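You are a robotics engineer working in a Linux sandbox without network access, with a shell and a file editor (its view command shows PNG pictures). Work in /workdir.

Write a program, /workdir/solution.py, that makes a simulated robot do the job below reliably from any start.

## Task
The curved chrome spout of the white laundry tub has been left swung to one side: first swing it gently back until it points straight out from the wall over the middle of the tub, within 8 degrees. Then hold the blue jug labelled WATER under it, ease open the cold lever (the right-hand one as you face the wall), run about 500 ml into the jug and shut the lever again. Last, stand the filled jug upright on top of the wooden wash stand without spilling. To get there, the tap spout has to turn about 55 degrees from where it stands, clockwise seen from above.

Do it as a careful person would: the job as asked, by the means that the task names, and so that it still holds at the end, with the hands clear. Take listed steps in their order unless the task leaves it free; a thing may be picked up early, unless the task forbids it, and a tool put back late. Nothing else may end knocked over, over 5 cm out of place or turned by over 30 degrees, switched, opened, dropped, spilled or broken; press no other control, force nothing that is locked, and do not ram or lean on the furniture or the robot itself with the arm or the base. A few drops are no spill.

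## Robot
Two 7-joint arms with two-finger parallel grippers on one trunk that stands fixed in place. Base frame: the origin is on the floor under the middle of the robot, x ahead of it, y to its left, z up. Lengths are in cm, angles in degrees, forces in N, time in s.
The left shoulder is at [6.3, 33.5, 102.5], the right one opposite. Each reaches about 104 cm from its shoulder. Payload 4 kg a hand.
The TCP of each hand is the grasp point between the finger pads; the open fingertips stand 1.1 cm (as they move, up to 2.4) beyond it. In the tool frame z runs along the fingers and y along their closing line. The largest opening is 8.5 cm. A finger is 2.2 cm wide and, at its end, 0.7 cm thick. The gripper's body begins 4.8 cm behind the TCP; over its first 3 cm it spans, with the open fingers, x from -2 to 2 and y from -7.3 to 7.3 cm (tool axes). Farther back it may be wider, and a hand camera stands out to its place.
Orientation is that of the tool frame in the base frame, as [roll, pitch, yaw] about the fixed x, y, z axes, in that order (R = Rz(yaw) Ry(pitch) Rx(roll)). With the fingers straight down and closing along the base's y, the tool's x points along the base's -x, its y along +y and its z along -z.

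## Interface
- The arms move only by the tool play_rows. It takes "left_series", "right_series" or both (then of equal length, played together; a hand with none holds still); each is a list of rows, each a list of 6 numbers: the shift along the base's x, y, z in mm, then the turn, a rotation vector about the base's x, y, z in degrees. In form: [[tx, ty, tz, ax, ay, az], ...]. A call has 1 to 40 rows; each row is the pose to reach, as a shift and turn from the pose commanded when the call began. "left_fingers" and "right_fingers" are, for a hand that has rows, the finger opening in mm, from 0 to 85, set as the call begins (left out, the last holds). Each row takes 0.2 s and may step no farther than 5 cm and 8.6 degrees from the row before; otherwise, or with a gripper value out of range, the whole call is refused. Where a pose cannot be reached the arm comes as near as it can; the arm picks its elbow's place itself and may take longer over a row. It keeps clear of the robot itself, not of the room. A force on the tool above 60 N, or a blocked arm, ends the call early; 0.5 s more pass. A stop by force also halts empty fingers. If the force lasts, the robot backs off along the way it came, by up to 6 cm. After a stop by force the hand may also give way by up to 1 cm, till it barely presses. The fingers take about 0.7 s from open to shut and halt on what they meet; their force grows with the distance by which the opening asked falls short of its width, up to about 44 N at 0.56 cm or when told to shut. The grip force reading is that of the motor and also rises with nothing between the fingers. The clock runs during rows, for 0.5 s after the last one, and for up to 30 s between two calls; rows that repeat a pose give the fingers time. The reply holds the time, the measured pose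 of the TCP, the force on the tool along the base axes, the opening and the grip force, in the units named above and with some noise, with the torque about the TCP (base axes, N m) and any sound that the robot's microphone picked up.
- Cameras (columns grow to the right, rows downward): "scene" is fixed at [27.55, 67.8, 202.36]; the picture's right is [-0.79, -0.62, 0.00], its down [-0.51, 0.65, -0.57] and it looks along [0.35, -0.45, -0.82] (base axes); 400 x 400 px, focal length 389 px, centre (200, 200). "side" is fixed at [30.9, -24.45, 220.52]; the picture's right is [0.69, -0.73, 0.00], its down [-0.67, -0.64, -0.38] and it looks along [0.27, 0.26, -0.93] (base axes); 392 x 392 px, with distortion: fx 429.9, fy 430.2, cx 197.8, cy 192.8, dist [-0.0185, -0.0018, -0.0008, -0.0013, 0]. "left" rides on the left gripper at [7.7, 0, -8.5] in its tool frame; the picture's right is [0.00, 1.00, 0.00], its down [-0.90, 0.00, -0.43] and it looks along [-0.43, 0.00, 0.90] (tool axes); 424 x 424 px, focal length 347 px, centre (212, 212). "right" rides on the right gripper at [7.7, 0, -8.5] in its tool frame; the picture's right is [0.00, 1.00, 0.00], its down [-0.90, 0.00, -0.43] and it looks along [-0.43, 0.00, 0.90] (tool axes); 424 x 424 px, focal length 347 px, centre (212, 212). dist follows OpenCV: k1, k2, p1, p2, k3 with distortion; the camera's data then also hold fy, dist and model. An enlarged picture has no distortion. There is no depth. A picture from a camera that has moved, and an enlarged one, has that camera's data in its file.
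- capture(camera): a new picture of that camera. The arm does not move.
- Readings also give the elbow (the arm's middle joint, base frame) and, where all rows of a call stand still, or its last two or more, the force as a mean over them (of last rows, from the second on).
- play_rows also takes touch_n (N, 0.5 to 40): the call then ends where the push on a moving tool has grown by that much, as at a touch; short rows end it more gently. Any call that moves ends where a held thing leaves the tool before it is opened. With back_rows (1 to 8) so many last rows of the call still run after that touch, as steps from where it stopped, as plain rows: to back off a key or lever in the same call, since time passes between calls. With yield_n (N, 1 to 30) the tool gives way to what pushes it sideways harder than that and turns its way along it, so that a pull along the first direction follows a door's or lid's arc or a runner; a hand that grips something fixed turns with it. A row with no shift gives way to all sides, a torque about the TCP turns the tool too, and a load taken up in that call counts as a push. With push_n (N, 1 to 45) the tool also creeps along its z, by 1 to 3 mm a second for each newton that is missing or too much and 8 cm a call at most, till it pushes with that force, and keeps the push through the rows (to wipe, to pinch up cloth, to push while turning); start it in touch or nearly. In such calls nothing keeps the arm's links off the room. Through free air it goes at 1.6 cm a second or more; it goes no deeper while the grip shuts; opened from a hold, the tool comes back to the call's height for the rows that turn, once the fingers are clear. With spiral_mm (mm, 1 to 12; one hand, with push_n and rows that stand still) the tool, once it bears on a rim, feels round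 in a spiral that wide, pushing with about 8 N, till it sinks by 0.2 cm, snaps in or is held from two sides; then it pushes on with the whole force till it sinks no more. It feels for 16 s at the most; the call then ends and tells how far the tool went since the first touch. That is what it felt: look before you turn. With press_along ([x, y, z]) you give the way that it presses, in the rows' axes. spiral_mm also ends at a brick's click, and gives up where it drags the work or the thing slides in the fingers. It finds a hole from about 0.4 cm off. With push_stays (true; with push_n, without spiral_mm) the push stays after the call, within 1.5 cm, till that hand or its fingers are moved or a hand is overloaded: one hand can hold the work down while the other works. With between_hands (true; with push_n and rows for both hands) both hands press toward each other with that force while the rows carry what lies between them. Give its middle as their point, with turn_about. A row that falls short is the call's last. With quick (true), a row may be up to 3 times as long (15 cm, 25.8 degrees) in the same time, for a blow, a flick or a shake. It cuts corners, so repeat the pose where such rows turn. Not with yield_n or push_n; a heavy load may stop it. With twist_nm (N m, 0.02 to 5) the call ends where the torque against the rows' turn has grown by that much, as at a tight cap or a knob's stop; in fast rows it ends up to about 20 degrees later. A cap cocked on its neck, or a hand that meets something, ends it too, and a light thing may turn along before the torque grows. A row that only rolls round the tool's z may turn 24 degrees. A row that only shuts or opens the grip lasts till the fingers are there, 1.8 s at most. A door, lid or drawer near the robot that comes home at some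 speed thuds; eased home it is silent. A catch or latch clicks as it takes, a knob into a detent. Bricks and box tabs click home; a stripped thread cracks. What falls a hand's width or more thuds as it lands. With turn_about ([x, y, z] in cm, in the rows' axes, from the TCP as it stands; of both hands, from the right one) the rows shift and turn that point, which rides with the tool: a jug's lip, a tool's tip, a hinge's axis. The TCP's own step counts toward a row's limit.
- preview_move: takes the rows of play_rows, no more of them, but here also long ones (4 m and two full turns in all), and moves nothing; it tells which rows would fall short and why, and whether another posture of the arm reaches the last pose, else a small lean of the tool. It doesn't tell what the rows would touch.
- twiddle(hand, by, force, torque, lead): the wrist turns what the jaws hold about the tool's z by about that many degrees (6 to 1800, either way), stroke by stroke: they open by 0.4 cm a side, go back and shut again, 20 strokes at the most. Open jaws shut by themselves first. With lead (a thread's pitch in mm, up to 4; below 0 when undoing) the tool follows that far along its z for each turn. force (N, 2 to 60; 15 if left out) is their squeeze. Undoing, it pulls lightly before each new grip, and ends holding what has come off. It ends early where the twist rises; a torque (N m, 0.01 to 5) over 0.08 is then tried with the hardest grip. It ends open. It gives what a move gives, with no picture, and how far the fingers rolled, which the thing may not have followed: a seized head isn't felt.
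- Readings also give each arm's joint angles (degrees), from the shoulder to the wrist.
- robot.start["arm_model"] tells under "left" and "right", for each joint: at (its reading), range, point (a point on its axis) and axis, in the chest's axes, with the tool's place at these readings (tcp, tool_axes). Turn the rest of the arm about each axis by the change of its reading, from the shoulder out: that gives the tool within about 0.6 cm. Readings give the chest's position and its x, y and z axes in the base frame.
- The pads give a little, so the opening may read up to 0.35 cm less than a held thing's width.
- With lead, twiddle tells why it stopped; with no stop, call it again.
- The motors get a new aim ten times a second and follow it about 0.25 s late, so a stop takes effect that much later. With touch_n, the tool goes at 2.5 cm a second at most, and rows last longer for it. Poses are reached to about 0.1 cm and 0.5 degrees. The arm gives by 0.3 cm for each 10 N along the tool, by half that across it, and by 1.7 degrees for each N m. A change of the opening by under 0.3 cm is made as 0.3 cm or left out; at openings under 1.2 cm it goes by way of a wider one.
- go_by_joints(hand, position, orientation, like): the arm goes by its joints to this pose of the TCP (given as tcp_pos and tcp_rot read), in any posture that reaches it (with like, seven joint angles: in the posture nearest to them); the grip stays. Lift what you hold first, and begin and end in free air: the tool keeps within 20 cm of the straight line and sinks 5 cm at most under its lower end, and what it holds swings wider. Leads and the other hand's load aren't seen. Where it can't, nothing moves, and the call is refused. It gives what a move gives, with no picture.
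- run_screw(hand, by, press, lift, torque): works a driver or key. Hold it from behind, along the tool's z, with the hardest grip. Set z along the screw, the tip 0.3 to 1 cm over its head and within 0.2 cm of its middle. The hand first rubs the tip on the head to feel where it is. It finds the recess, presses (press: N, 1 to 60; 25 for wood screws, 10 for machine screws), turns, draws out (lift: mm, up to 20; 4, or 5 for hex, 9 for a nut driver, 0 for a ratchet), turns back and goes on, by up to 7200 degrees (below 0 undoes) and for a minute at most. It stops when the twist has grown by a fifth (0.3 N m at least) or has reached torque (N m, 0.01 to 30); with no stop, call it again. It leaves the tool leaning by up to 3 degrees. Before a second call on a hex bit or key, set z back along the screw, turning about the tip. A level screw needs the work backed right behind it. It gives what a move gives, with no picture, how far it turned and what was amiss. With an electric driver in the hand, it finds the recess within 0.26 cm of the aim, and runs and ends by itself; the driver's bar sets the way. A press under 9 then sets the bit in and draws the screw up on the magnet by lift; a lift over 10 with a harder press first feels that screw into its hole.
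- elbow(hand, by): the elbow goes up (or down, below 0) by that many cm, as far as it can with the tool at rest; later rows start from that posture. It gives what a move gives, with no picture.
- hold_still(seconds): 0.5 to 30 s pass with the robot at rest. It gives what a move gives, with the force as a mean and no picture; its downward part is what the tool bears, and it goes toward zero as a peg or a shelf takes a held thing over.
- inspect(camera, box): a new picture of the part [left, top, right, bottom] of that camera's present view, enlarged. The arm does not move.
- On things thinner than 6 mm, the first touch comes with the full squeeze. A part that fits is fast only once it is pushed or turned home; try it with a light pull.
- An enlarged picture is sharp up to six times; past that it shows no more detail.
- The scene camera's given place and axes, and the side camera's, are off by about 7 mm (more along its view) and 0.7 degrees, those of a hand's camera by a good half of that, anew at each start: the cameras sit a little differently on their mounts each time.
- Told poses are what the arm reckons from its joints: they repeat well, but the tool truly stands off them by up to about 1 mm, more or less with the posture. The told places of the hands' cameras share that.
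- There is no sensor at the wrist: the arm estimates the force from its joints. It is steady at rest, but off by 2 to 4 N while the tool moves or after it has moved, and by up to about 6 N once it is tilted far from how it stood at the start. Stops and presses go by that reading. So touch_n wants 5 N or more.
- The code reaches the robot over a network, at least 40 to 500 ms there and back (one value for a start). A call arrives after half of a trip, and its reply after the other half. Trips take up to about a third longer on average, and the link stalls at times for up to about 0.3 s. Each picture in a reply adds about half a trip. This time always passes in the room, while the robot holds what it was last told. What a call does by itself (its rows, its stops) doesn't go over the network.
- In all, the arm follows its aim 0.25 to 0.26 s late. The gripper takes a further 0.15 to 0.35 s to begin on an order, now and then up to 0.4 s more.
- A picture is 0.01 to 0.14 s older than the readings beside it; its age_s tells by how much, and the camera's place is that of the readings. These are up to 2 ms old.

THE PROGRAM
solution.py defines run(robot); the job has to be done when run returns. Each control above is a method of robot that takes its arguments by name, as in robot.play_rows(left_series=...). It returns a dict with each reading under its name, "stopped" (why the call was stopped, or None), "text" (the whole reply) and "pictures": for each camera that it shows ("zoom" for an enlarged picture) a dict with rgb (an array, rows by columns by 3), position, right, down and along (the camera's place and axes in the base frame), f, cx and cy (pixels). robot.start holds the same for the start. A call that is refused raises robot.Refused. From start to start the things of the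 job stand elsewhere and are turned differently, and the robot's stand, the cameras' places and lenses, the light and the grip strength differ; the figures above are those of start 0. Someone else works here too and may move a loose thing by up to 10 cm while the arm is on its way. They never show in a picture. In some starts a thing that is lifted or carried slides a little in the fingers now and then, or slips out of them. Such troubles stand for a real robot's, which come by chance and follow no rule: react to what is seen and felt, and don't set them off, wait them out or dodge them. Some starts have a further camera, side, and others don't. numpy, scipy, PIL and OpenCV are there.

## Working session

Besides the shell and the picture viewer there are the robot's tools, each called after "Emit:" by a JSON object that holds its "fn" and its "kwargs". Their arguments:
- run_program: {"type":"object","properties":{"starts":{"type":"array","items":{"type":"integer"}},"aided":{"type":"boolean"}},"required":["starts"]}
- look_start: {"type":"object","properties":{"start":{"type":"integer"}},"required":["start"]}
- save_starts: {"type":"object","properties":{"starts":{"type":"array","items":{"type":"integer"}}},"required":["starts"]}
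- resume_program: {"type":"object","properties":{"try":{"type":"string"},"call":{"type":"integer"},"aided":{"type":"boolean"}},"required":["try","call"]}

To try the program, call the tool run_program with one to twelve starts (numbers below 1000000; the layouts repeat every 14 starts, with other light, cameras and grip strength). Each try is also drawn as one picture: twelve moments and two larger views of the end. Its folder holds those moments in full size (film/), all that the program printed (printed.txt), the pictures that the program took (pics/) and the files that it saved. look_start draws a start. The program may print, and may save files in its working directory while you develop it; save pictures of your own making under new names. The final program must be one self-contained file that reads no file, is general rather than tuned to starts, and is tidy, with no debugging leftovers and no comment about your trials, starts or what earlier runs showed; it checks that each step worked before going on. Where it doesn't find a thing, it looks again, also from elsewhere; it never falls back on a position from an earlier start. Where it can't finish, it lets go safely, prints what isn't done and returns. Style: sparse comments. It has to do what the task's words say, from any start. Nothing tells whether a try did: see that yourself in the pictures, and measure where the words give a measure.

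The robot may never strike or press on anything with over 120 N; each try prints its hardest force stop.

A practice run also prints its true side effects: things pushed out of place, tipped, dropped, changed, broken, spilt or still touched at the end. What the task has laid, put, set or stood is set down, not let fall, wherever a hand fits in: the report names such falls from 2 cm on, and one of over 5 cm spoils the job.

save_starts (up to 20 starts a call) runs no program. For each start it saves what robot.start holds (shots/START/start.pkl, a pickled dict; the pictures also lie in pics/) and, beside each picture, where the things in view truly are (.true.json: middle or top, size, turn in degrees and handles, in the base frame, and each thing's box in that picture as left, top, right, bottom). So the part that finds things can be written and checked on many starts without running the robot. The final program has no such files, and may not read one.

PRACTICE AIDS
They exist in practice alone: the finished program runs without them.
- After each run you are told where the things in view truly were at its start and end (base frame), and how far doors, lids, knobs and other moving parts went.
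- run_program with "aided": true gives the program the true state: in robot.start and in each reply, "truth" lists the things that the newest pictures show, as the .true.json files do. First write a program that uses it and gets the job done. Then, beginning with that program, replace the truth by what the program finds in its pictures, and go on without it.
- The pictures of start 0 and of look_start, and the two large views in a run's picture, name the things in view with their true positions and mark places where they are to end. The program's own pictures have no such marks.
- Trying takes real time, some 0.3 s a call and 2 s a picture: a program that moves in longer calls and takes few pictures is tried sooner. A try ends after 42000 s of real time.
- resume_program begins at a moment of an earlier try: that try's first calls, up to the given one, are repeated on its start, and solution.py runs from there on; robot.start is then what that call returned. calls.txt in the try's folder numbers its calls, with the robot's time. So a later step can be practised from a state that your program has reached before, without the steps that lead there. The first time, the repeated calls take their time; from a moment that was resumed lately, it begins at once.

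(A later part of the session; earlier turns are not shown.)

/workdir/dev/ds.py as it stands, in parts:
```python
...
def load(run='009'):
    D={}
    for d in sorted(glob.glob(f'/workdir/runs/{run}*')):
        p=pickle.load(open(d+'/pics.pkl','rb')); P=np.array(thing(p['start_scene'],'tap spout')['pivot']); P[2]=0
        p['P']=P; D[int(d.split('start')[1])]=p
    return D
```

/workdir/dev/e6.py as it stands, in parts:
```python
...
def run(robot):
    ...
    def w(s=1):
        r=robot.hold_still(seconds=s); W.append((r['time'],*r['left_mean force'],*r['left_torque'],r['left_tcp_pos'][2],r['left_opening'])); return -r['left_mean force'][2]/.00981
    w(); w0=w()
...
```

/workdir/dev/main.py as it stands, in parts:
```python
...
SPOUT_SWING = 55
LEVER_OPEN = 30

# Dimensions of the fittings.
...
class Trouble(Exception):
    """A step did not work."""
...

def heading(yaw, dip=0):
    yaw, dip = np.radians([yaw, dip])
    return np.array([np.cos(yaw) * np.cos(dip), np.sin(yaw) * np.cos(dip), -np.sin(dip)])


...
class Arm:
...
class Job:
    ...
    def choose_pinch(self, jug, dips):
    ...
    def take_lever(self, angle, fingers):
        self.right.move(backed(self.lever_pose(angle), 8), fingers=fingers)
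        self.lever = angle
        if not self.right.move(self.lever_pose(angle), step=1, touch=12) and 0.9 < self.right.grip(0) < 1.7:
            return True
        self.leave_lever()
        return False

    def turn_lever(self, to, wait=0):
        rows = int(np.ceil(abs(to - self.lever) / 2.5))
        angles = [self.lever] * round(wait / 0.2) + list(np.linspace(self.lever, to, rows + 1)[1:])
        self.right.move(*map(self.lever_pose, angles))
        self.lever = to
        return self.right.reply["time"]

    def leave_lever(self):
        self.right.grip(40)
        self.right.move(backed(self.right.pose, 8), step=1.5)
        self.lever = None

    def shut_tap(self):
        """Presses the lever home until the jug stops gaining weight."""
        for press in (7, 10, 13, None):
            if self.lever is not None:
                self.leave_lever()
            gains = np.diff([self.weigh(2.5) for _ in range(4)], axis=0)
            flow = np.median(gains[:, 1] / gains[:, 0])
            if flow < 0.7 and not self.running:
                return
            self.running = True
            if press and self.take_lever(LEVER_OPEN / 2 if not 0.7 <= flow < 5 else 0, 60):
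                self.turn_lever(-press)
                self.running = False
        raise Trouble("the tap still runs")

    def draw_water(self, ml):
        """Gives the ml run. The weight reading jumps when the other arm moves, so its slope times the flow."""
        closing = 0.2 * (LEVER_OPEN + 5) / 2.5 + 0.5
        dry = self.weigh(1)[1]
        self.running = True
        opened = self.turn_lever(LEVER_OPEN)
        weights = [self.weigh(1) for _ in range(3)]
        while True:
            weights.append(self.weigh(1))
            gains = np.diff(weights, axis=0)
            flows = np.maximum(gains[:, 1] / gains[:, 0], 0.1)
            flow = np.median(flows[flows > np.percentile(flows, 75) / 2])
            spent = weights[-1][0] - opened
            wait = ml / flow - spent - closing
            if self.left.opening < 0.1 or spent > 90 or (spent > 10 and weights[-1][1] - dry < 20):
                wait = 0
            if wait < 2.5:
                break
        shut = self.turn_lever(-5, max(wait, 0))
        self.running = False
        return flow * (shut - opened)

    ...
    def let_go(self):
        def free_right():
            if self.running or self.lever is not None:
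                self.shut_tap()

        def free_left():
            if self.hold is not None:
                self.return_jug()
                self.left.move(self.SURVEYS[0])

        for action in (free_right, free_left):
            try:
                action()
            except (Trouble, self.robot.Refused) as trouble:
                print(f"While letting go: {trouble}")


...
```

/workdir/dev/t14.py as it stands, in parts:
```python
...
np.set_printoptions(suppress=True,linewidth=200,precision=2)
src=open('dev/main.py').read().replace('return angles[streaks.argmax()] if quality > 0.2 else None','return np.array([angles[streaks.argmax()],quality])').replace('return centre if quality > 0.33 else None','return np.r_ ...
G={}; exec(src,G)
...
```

```bash
cd /workdir && cat > dev/t18.py <<'E'
import sys; sys.path.insert(0,'dev')
import pickle, numpy as np, main as M
from multiprocessing import Pool
class R: pass
def one(a):
    s,P,jug=a
    r=R(); r.start=pickle.load(open(f'shots/{s}/start.pkl','rb')); j=M.Job(r); j.site.origin=np.array([*P,0]); j.bottle=np.array([-4.2,42])
    rows=[]; bad=n=0
    for dx in range(10,-11,-2):
        row=''
        for dy in range(10,-11,-2):
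            q=np.array(jug)+[dx,dy]
            if np.hypot(dx,dy)>10.2 or q[0]>-0.6 or q[1]<36 or np.linalg.norm(q-j.bottle)<10.4: row+=' '; continue
            n+=1
            try: y,d=j.choose_pinch(q,(60,55,50,45)); row+={60:'.',55:':',50:'o',45:'O'}[int(d)]
            except M.Trouble: row+='X'; bad+=1
        rows.append(row)
    return s,rows,bad,n
L={0:((88.2,-10),(47.5,45.8)),1:((83.2,-15),(82.1,45)),2:((93.2,-15),(75.8,25.9)),3:((83.2,-10),(55.3,33.2)),4:((93.2,-15),(76.3,24.3)),5:((83.2,-15),(73.3,44.9)),6:((93.2,-15),(67.5,47.1)),7:((83.2,-15),(75.1,55.3)),8:((88.2,-15),(66.7,47.1)),9:((83.2,-15),(67.3,42.2)),10:((83.2,-10),(42.2,46.7)),11:((88.2,-15),(68.5,28.7)),12:((88.2,-15),(77.6,42.6)),13:((78.2,-15),(76.7,44.7))}
if __name__=='__main__':
    out=Pool(4).map(one,[(s,P,np.subtract(j,P)) for s,(P,j) in L.items()])
    for g in (out[:7],out[7:]):
        print(' | '.join(f'{s:2d} {b:2d}/{n:2d}   ' for s,_,b,n in g))
        for i in range(11): print(' | '.join(r[i] for _,r,_,_ in g))
E
time python dev/t18.py
```

```text
 0  0/89    |  1  0/46    |  2  0/50    |  3  0/79    |  4  0/41    |  5  0/82    |  6  0/89   
    ...     |             |             |     ...     |             |             |     ...    
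  .......   |             |             |   .......   |             |   OOOOOOO   |   .......  
 .........  |             |             |  ........   |             |  OOOOOOOo   |  ......... 
 .........  |             |  :.    .    |  ........   |             |  oooooooo   |  ......... 
........... |             | ........    | .........   | .......     | ::::::::::  | ...........
........... | OOOOOOOOOO  | ........    | .........   | .......     | .........:  | ...........
........... | OOOOOOOOo   | ........    | .........   | .......     | ..........: | ...........
 .........  |  oooooooO   |  .......    |  ........   |  ......     |  .........  |  ......... 
 .........  |  :::::::::  |  .......    |  ........   |  ......     |  .........  |  ......... 
  .......   |   .......   |   ......    |   .......   |   .....     |   .......   |   .......  
    ...     |     ...     |     ...     |     ...     |     ...     |     ...     |     ...    
 7  0/79    |  8  0/89    |  9  0/87    | 10  0/89    | 11  0/66    | 12  0/79    | 13  0/44   
            |     ...     |     ooo     |     ...     |             |     OOO     |            
            |   .......   |   ::::::    |   .......   |   o         |   OOOOOO    |            
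 OOOOOOOOO  |  .........  |  .......o   |  .........  |  ...    .   |  OOOOOOo    |            
 OOOOOOOOO  |  .........  |  .......::  |  .........  |  ........   |  ooooo::    |            
ooooooooooo | ........... | ........... | ........... | .........   | ........:   |            
::::::::::: | ........... | ........... | ........... | .........   | ........:   | OOOOOOOOo  
........... | ........... | ........... | ........... | .........   | .........:  | OOOOOOOOo  
 .........  |  .........  |  .........  |  .........  |  ........   |  .........  |  oooooooo  
 .........  |  .........  |  .........  |  .........  |  ........   |  .........  |  ::::::::  
  .......   |   .......   |   .......   |   .......   |   .......   |   .......   |   .......  
    ...     |     ...     |     ...     |     ...     |     ...     |     ...     |     ...    
real	0m11.117s
user	0m20.940s
sys	0m0.133s
```

```bash
cd /workdir && python - <<'E'
s=open('dev/main.py').read()
def rep(a,b):
    global s
    assert s.count(a)==1,(s.count(a),a); s=s.replace(a,b)
rep('''        self.right.move(*map(self.lever_pose, angles))
        self.lever = to
''','''        self.running = True
        self.right.move(*map(self.lever_pose, angles))
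        self.lever, self.running = to, to > 0
''')
a=s.index('    def shut_tap'); b=s.index('    def draw_water')
s=s[:a]+'''    def inflow(self):
        """The grams a second that the jug gains. A trickle takes longer to tell than a stream."""
        weights = [self.weigh(1)]
        for seconds in (1, 1, 2.5, 2.5, 2.5):
            weights.append(self.weigh(seconds))
            flows = slopes(weights)[-3:]
            if len(flows) > 1 and flows.min() > 5:
                break
        return np.median(flows)

    def shut_tap(self):
        """Presses the lever home until the jug stops gaining weight."""
        for press in (7, 10, 13, None):
            if self.lever is not None:
                self.leave_lever()
            flow = self.inflow()
            self.running = self.running or flow > 0.7
            if not self.running:
                return
            if press and self.take_lever(0 if 0.7 < flow < 5 else LEVER_OPEN / 2, 60):
                self.turn_lever(-press)
        raise Trouble("the tap still runs")

'''+s[b:]
rep('''        self.running = True
        opened =''','''        opened =''')
rep('''            gains = np.diff(weights, axis=0)
            flows = np.maximum(gains[:, 1] / gains[:, 0], 0.1)
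''','''            flows = np.maximum(slopes(weights), 0.1)
''')
rep('''        shut = self.turn_lever(-5, max(wait, 0))
        self.running = False
''','''        shut = self.turn_lever(LEVER_HOME, max(wait, 0))
''')
rep("(LEVER_OPEN + 5) / 2.5","(LEVER_OPEN - LEVER_HOME) / 2.5")
rep("LEVER_OPEN = 30\n","LEVER_OPEN, LEVER_HOME = 30, -5\n")
rep('''def heading(yaw''','''def slopes(points):
    steps = np.diff(points, axis=0)
    return steps[:, 1] / steps[:, 0]


def heading(yaw''')
rep('''        def free_right():
''','''        def close_lever():
            if self.running and self.lever is not None:
                self.turn_lever(LEVER_HOME)

        def free_right():
''')
rep("(free_right, free_left)","(close_lever, free_right, free_left)")
open('dev/main.py','w').write(s)
import pickle
keys={tuple(pickle.load(open(f'shots/{s}/start.pkl','rb'))['left_tcp_pos']):s for s in range(6)}
open('dev/fault.py','w').write('''

_KEYS = %r
_run2 = run
def run(robot):
    k = min(_KEYS, key=lambda p: np.linalg.norm(np.subtract(p, robot.start['left_tcp_pos']))); k = _KEYS[k]; once = []
    print('fault', k)
    tl, w, rj, sp = Job.turn_lever, Job.weigh, Job.put_down, Arm.move
    def turn(self, to, wait=0):
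        if k in (0, 1, 5) and to < 0 and not once:
            once.append(1); t = tl(self, {0: 14, 1: 3, 5: 7}[k], wait); self.running = False; return t
        return tl(self, to, wait)
    def weigh(self, s):
        if k == 2:
            once.append(1)
            if len(once) == 6: raise Trouble('injected')
        return w(self, s)
    def put(self, *a):
        if k == 3 and not once: once.append(1); raise Trouble('injected')
        return rj(self, *a)
    def move(self, *p, **kw):
        if k == 4 and len(p) == 30 and not once: once.append(1); p = p[:18]
        return sp(self, *p, **kw)
    Job.turn_lever, Job.weigh, Job.put_down, Arm.move = turn, weigh, put, move
    _run2(robot)
'''%keys)
E
cat dev/main.py dev/tail.py dev/fault.py > solution.py; python -c "import solution"
```

```text
(no output)
```

Emit:
{"fn": "run_program", "kwargs": {"starts": [0,1,2,3,4,5], "aided": true}}

```text
start 0: the program ran to its end; ended at 172 s after 87 calls; force stops 0; side effects: none; picture: runs/016_start0/film.png
truly, at the start (base frame, cm): tap spout middle [83.7, -16.4, 113.0], turned to 55.0 degrees (shut 0.0, open 60.0); water jug middle [47.5, 45.8, 97.0], turned 43.0 degrees; wash stand top [66.0, 43.0, 90.0], turned -90.0 degrees; wash sponge middle [49.0, 32.0, 91.8]
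truly, at the end (base frame, cm): tap spout middle [80.4, -9.8, 113.0], turned to -1.7 degrees (shut 0.0, open 60.0); water jug middle [68.5, 43.2, 97.0], turned 30.0 degrees; wash stand top [66.0, 43.0, 90.0], turned -90.0 degrees; cold tap middle [88.2, -16.4, 93.1], turned to -0.0 degrees (shut 0.0, open 85.0); hand cleaner pump middle [81.1, 32.0, 110.6], slid to -0.0 (shut 0.0, open 2.2); hardware tin middle [86.7, 55.6, 135.0], turned -91.0 degrees; wash sponge middle [49.0, 32.0, 91.8]; safety goggles middle [88.4, 32.8, 142.7], turned 90.0 degrees; hot tap middle [88.2, -3.7, 93.1], turned to 0.0 degrees (shut 0.0, open 85.0); muddy hub cover middle [49.0, 62.9, 91.6], turned -90.0 degrees; hand cleaner bottle middle [84.0, 32.0, 98.5], turned -90.0 degrees
truly, parts that move: tap spout turns from 0 (shut) to 60 (open) degrees: 55 at the start, -1.7 to 55 on the way, -1.7 at the end; hand cleaner pump slides from 0 (shut) to 22 (open) mm: -0 at the start, -0 to -0 on the way, -0 at the end; cold tap turns from 0 (shut) to 85 (open) degrees: -0 at the start, -0 to 30 on the way, -0 at the end; hot tap turns from 0 (shut) to 85 (open) degrees: 0 at the start, 0 to 0 on the way, 0 at the end
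fault 0
The jug stands on the wash stand; its water line shows about 672 ml.

start 1: the program ran to its end; ended at 239 s after 104 calls; force stops 0; side effects: none; picture: runs/016_start1/film.png
truly, at the start (base frame, cm): tap spout middle [78.7, -21.4, 113.0], turned to 55.0 degrees (shut 0.0, open 60.0); water jug middle [82.1, 45.0, 97.0], turned -64.0 degrees; wash stand top [61.0, 38.0, 90.0], turned -90.0 degrees; wash sponge middle [44.0, 27.0, 91.8]
truly, at the end (base frame, cm): tap spout middle [75.4, -14.8, 113.0], turned to -1.6 degrees (shut 0.0, open 60.0); water jug middle [62.0, 39.0, 97.0], turned -50.0 degrees; wash stand top [61.0, 38.0, 90.0], turned -90.0 degrees; cold tap middle [83.2, -21.4, 93.1], turned to -0.0 degrees (shut 0.0, open 85.0); hand cleaner pump middle [76.1, 27.0, 110.6], slid to -0.0 (shut 0.0, open 2.2); hardware tin middle [81.7, 50.6, 135.0], turned -91.0 degrees; wash sponge middle [44.0, 27.0, 91.8]; safety goggles middle [83.4, 27.8, 142.7], turned 90.0 degrees; hot tap middle [83.2, -8.7, 93.1], turned to 0.0 degrees (shut 0.0, open 85.0); muddy hub cover middle [44.0, 59.5, 91.6], turned -90.0 degrees; hardware tin middle [82.2, 62.3, 135.0], turned -93.0 degrees; hand cleaner bottle middle [79.0, 27.0, 98.5], turned -90.0 degrees
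truly, parts that move: tap spout turns from 0 (shut) to 60 (open) degrees: 55 at the start, -1.6 to 55 on the way, -1.6 at the end; hand cleaner pump slides from 0 (shut) to 22 (open) mm: -0 at the start, -0 to -0 on the way, -0 at the end; cold tap turns from 0 (shut) to 85 (open) degrees: -0 at the start, -0 to 30 on the way, -0 at the end; hot tap turns from 0 (shut) to 85 (open) degrees: 0 at the start, 0 to 0 on the way, 0 at the end
fault 1
The jug stands on the wash stand; its water line shows about 551 ml.

start 2: the program ran to its end; ended at 167 s after 65 calls; force stops 0; side effects: none; picture: runs/016_start2/film.png
truly, at the start (base frame, cm): tap spout middle [88.7, -21.4, 113.0], turned to 55.0 degrees (shut 0.0, open 60.0); water jug middle [75.8, 25.9, 97.0], turned -109.0 degrees; wash stand top [71.0, 38.0, 90.0], turned -90.0 degrees; wash sponge middle [54.0, 27.0, 91.8]
truly, at the end (base frame, cm): tap spout middle [85.4, -14.9, 113.0], turned to -0.8 degrees (shut 0.0, open 60.0); water jug middle [71.2, 39.1, 97.0], turned -109.0 degrees; wash stand top [71.0, 38.0, 90.0], turned -90.0 degrees; cold tap middle [93.2, -21.4, 93.1], turned to -0.0 degrees (shut 0.0, open 85.0); hot tap middle [93.2, -8.7, 93.1], turned to 0.0 degrees (shut 0.0, open 85.0); hand cleaner pump middle [86.1, 27.0, 110.6], slid to -0.0 (shut 0.0, open 2.2); hardware tin middle [91.7, 50.6, 135.0], turned -91.0 degrees; plug middle [92.9, 7.0, 87.3], turned -90.0 degrees; wash sponge middle [54.0, 27.0, 91.8]; safety goggles middle [93.4, 27.8, 142.7], turned 90.0 degrees; muddy hub cover middle [54.0, 50.3, 91.6], turned -90.0 degrees; hardware tin middle [92.2, 62.3, 135.0], turned -93.0 degrees; hand cleaner bottle middle [89.0, 27.0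, 98.5], turned -90.0 degrees
truly, parts that move: tap spout turns from 0 (shut) to 60 (open) degrees: 55 at the start, -0.8 to 55 on the way, -0.8 at the end; hand cleaner pump slides from 0 (shut) to 22 (open) mm: -0 at the start, -0 to -0 on the way, -0 at the end; cold tap turns from 0 (shut) to 85 (open) degrees: -0 at the start, -0 to 29.9 on the way, -0 at the end; hot tap turns from 0 (shut) to 85 (open) degrees: 0 at the start, 0 to 0 on the way, 0 at the end
fault 2
Stopped: injected. Not done: run the water into the jug; stand the filled jug on the wash stand.

start 3: the program ran to its end; ended at 159 s after 77 calls; force stops 0; side effects: none; picture: runs/016_start3/film.png
truly, at the start (base frame, cm): tap spout middle [78.7, -16.4, 113.0], turned to 55.0 degrees (shut 0.0, open 60.0); water jug middle [55.3, 33.2, 97.0], turned -61.0 degrees; wash stand top [61.0, 43.0, 90.0], turned -90.0 degrees; wash sponge middle [44.0, 32.0, 91.8]
truly, at the end (base frame, cm): tap spout middle [75.4, -10.2, 113.0], turned to 1.6 degrees (shut 0.0, open 60.0); water jug middle [56.1, 58.6, 97.0], turned -64.0 degrees; wash stand top [61.0, 43.0, 90.0], turned -90.0 degrees; cold tap middle [83.2, -16.4, 93.1], turned to -0.0 degrees (shut 0.0, open 85.0); hand cleaner pump middle [76.1, 32.0, 110.6], slid to -0.0 (shut 0.0, open 2.2); wash sponge middle [44.0, 32.0, 91.8]; hardware tin middle [81.7, 55.6, 135.0], turned -91.0 degrees; muddy hub cover middle [44.0, 48.9, 91.6], turned -90.0 degrees; safety goggles middle [83.4, 32.8, 142.7], turned 90.0 degrees; hot tap middle [83.2, -3.7, 93.1], turned to 0.0 degrees (shut 0.0, open 85.0); hardware tin middle [82.2, 67.3, 135.0], turned -93.0 degrees; hand cleaner bottle middle [79.0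, 32.0, 98.5], turned -90.0 degrees
truly, parts that move: tap spout turns from 0 (shut) to 60 (open) degrees: 55 at the start, 1.6 to 55 on the way, 1.6 at the end; hand cleaner pump slides from 0 (shut) to 22 (open) mm: -0 at the start, -0 to -0 on the way, -0 at the end; cold tap turns from 0 (shut) to 85 (open) degrees: -0 at the start, -0 to 28.9 on the way, -0 at the end; hot tap turns from 0 (shut) to 85 (open) degrees: 0 at the start, 0 to 0 on the way, 0 at the end
fault 3
Stopped: injected. Not done: stand the filled jug on the wash stand.

start 4: the program ran to its end; ended at 189 s after 85 calls; force stops 0; side effects: none; picture: runs/016_start4/film.png
truly, at the start (base frame, cm): tap spout middle [88.7, -21.4, 113.0], turned to 55.0 degrees (shut 0.0, open 60.0); water jug middle [76.3, 24.3, 97.0], turned 170.0 degrees; wash stand top [71.0, 38.0, 90.0], turned -90.0 degrees; wash sponge middle [54.0, 27.0, 91.8]
truly, at the end (base frame, cm): tap spout middle [85.4, -14.8, 113.0], turned to -1.9 degrees (shut 0.0, open 60.0); water jug middle [73.7, 38.8, 97.0], turned 160.0 degrees; wash stand top [71.0, 38.0, 90.0], turned -90.0 degrees; cold tap middle [93.2, -21.4, 93.1], turned to -0.0 degrees (shut 0.0, open 85.0); hand cleaner pump middle [86.1, 27.0, 110.6], slid to -0.0 (shut 0.0, open 2.2); hardware tin middle [91.7, 50.6, 135.0], turned -91.0 degrees; wash sponge middle [54.0, 27.0, 91.8]; muddy hub cover middle [54.0, 45.5, 91.6], turned -90.0 degrees; safety goggles middle [93.4, 27.8, 142.7], turned 90.0 degrees; hot tap middle [93.2, -8.7, 93.1], turned to 0.0 degrees (shut 0.0, open 85.0); hand cleaner bottle middle [89.0, 27.0, 98.5], turned -90.0 degrees
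truly, parts that move: tap spout turns from 0 (shut) to 60 (open) degrees: 55 at the start, -1.9 to 55 on the way, -1.9 at the end; hand cleaner pump slides from 0 (shut) to 22 (open) mm: -0 at the start, -0 to -0 on the way, -0 at the end; cold tap turns from 0 (shut) to 85 (open) degrees: -0 at the start, -0 to 29.9 on the way, -0 at the end; hot tap turns from 0 (shut) to 85 (open) degrees: 0 at the start, 0 to 0 on the way, 0 at the end
fault 4
The jug stands on the wash stand; its water line shows about 512 ml.

start 5: the program ran to its end; ended at 186 s after 89 calls; force stops 0; side effects: none; picture: runs/016_start5/film.png
truly, at the start (base frame, cm): tap spout middle [78.7, -21.4, 113.0], turned to 55.0 degrees (shut 0.0, open 60.0); water jug middle [73.3, 44.9, 97.0], turned 119.0 degrees; wash stand top [61.0, 38.0, 90.0], turned -90.0 degrees; wash sponge middle [44.0, 27.0, 91.8]; muddy hub cover middle [48.6, 41.0, 91.6], turned -90.0 degrees; hand cleaner pump middle [76.1, 27.0, 110.6], slid to -0.0 (shut 0.0, open 2.2)
truly, at the end (base frame, cm): tap spout middle [75.4, -15.1, 113.0], turned to 0.2 degrees (shut 0.0, open 60.0); water jug middle [68.9, 41.7, 97.0], turned 111.0 degrees; wash stand top [61.0, 38.0, 90.0], turned -90.0 degrees; cold tap middle [83.2, -21.4, 93.1], turned to -0.0 degrees (shut 0.0, open 85.0); hand cleaner pump middle [76.1, 27.0, 110.6], slid to -0.0 (shut 0.0, open 2.2); hardware tin middle [81.7, 50.6, 135.0], turned -91.0 degrees; muddy hub cover middle [48.6, 41.0, 91.6], turned -90.0 degrees; wash sponge middle [44.0, 27.0, 91.8]; safety goggles middle [83.4, 27.8, 142.7], turned 90.0 degrees; hot tap middle [83.2, -8.7, 93.1], turned to 0.0 degrees (shut 0.0, open 85.0); hardware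 tin middle [82.2, 62.3, 135.0], turned -93.0 degrees; hand cleaner bottle middle [79.0, 27.0, 98.5], turned -90.0 degrees
truly, parts that move: tap spout turns from 0 (shut) to 60 (open) degrees: 55 at the start, 0.2 to 55 on the way, 0.2 at the end; hand cleaner pump slides from 0 (shut) to 22 (open) mm: -0 at the start, -0 to -0 on the way, -0 at the end; cold tap turns from 0 (shut) to 85 (open) degrees: -0 at the start, -0 to 30 on the way, -0 at the end; hot tap turns from 0 (shut) to 85 (open) degrees: 0 at the start, 0 to 0 on the way, 0 at the end
fault 5
The jug stands on the wash stand; its water line shows about 628 ml.
```

```bash
cd /workdir && cp dev/main.py solution.py && python - <<'E'
import re,ast,pickle
s=open('solution.py').read(); t=ast.parse(s)
names={n.name for n in ast.walk(t) if isinstance(n,(ast.FunctionDef,ast.ClassDef))}|{n.id for n in ast.walk(t) if isinstance(n,ast.Name) and isinstance(n.ctx,ast.Store)}|{n.attr for n in ast.walk(t) if isinstance(n,ast.Attribute) and isinstance(n.ctx,ast.Store)}
print('used once:',[n for n in names if len(re.findall(r'\b'+n+r'\b',s))<2])
print('file/truth use:',re.findall(r'\bopen\(|pickle|truth|imwrite',s), 'lines',s.count('\n'), 'longest',max(map(len,s.split('\n'))))
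P=pickle.load(open('runs/016_start4/pics.pkl','rb'))
print([{k:v for k,v in t.items() if k not in('box','boxes')} for t in P[-1]['truth'] if 'jug' in t['name']])
E
sed -n '/^class Job/,/def see_spout/p;/    def weigh/,$p' solution.py
```

```text
used once: []
file/truth use: [] lines 776 longest 118
[{'name': 'water jug', 'centre': [73.7, 38.8, 97.0], 'size': [11.0, 10.7, 14.0], 'yaw': 160.0, 'tilt': 0, 'foot_top_z': [90.0, 104.0]}]
class Job:
    TUB_LOOKOUTS = [(np.array([45, y, 130]), pointing(yaw, 45))
                    for y, yaw in ((-17, 5), (-30, 18), (-10, 20), (-10, -5), (-32, -5))]
    SURVEYS = [(np.array([-36, 52, 128]), pointing(0, 45)), (np.array([-44, 66, 128]), pointing(10, 50)),
               (np.array([-44, 44, 128]), pointing(0, 55))]
    FILL_YAW = -50

    def __init__(self, robot):
        self.robot, self.site = robot, Site()
        self.left, self.right = Arm(robot, "left", self.site), Arm(robot, "right", self.site)
        self.outlet = self.hub = self.bottle = self.taken_from = None
        self.dip = None
        self.hold = None  # the middle of the jug's rim in the left tool frame, while it is held
        self.lever = None  # the lever's angle, while the right hand is at it
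        self.running = False

    def locate_tub(self):
        """Until the tub is found, poses are in the base frame."""
        self.left.unfold((np.array([45, 38, 124]), pointing(5, 40)), WRIST_DOWN)
        self.right.unfold(self.TUB_LOOKOUTS[0], WRIST_DOWN)
        self.right.grip(85)
        self.right.calibrate()
        place = self.see_tub()
        self.right.unfold((np.array([46, -28, 124]), pointing(28, 28)), WRIST_LEFT)
        self.site.origin, self.site.axes = place * [1, 1, 0], spin("z", place[2])

    def see_tub(self):
        """Looks until two views agree."""
        places = []
        for pose in self.TUB_LOOKOUTS:
            self.right.move(pose)
            place = find_tub(self.right.look().hide_open_fingers())
            if place is None:
                continue
            for other in places:
                if np.all(abs(place - other) < [2, 2, 3]):
                    return (place + other) / 2
            places.append(place)
        raise Trouble("the tub was not found")

    def see_spout(self, expected):
    def weigh(self, seconds):
        """The time, and the left hand's load in grams."""
        self.left.reply = reply = self.robot.hold_still(seconds=seconds)
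        return np.array([reply["time"], -reply["left_mean force"][2] / 0.00981])

    def take_lever(self, angle, fingers):
        self.right.move(backed(self.lever_pose(angle), 8), fingers=fingers)
        self.lever = angle
        if not self.right.move(self.lever_pose(angle), step=1, touch=12) and 0.9 < self.right.grip(0) < 1.7:
            return True
        self.leave_lever()
        return False

    def turn_lever(self, to, wait=0):
        rows = int(np.ceil(abs(to - self.lever) / 2.5))
        angles = [self.lever] * round(wait / 0.2) + list(np.linspace(self.lever, to, rows + 1)[1:])
        self.running = True
        self.right.move(*map(self.lever_pose, angles))
        self.lever, self.running = to, to > 0
        return self.right.reply["time"]

    def leave_lever(self):
        self.right.grip(40)
        self.right.move(backed(self.right.pose, 8), step=1.5)
        self.lever = None

    def inflow(self):
        """The grams a second that the jug gains. A trickle takes longer to tell than a stream."""
        weights = [self.weigh(1)]
        for seconds in (1, 1, 2.5, 2.5, 2.5):
            weights.append(self.weigh(seconds))
            flows = slopes(weights)[-3:]
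            if len(flows) > 1 and flows.min() > 5:
                break
        return np.median(flows)

    def shut_tap(self):
        """Presses the lever home until the jug stops gaining weight."""
        for press in (7, 10, 13, None):
            if self.lever is not None:
                self.leave_lever()
            flow = self.inflow()
            self.running = self.running or flow > 0.7
            if not self.running:
                return
            if press and self.take_lever(0 if 0.7 < flow < 5 else LEVER_OPEN / 2, 60):
                self.turn_lever(-press)
        raise Trouble("the tap still runs")

    def draw_water(self, ml):
        """Gives the ml run. The weight reading jumps when the other arm moves, so its slope times the flow."""
        closing = 0.2 * (LEVER_OPEN - LEVER_HOME) / 2.5 + 0.5
        dry = self.weigh(1)[1]
        opened = self.turn_lever(LEVER_OPEN)
        weights = [self.weigh(1) for _ in range(3)]
        while True:
            weights.append(self.weigh(1))
            flows = np.maximum(slopes(weights), 0.1)
            flow = np.median(flows[flows > np.percentile(flows, 75) / 2])
            spent = weights[-1][0] - opened
            wait = ml / flow - spent - closing
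            if self.left.opening < 0.1 or spent > 90 or (spent > 10 and weights[-1][1] - dry < 20):
                wait = 0
            if wait < 2.5:
                break
        shut = self.turn_lever(LEVER_HOME, max(wait, 0))
        return flow * (shut - opened)

    def fill_jug(self):
        filled = 0
        for _ in range(3):
            if not self.take_lever(0, 35):
                self.locate_lever()
                continue
            filled += self.draw_water(WANTED_ML - filled)
            self.shut_tap()
            if not self.check_hold():
                raise Trouble("the jug slipped out of the hand")
            if filled > 0.85 * WANTED_ML:
                self.right.move(self.lever_standoff(), step=2.5, fingers=85)
                return
        raise Trouble(f"only {filled:.0f} ml ran into the jug")

    def return_jug(self):
        if self.held_rim()[1] < TUB_HALF_WIDTH and not self.carry(*self.tub_entry()[::-1]):
            raise Trouble("the jug slipped out of the hand")
        spot = next((s for s in map(find_free_spot, self.room_views()) if s is not None), self.taken_from)
        yaw, _ = self.choose_pinch(spot, [self.dip])
        if self.carry(self.carry_pose([self.lane(), spot[1]], CARRY_HEIGHT, yaw)):
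            self.put_down(spot, yaw)
        return spot

    def stand_jug(self):
        spot = self.return_jug()
        self.left.move((np.r_[spot - [12, 0], 118], pointing(0, 38)), step=2.5, fingers=85)
        view = self.left.look()
        jug = find_jug(view)
        if jug is None:
            jug, view = self.survey(), self.left.look()
        self.left.move(self.SURVEYS[0])
        ml = find_water(view, jug)
        print("The jug stands on the wash stand;",
              "its water line was not seen." if ml is None else f"its water line shows about {ml:.0f} ml.")

    def let_go(self):
        def close_lever():
            if self.running and self.lever is not None:
                self.turn_lever(LEVER_HOME)

        def free_right():
            if self.running or self.lever is not None:
                self.shut_tap()

        def free_left():
            if self.hold is not None:
                self.return_jug()
                self.left.move(self.SURVEYS[0])

        for action in (close_lever, free_right, free_left):
            try:
                action()
            except (Trouble, self.robot.Refused) as trouble:
                print(f"While letting go: {trouble}")


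def run(robot):
    job = Job(robot)
    steps = [("swing the spout straight", [job.locate_tub, job.swing_spout]),
             ("run the water into the jug", [job.locate_lever, job.fetch_jug, job.fill_jug]),
             ("stand the filled jug on the wash stand", [job.stand_jug])]
    for done, (_, actions) in enumerate(steps):
        try:
            for action in actions:
                action()
        except (Trouble, robot.Refused) as trouble:
            job.let_go()
            print(f"Stopped: {trouble}. Not done: {'; '.join(name for name, _ in steps[done:])}.")
            return
```

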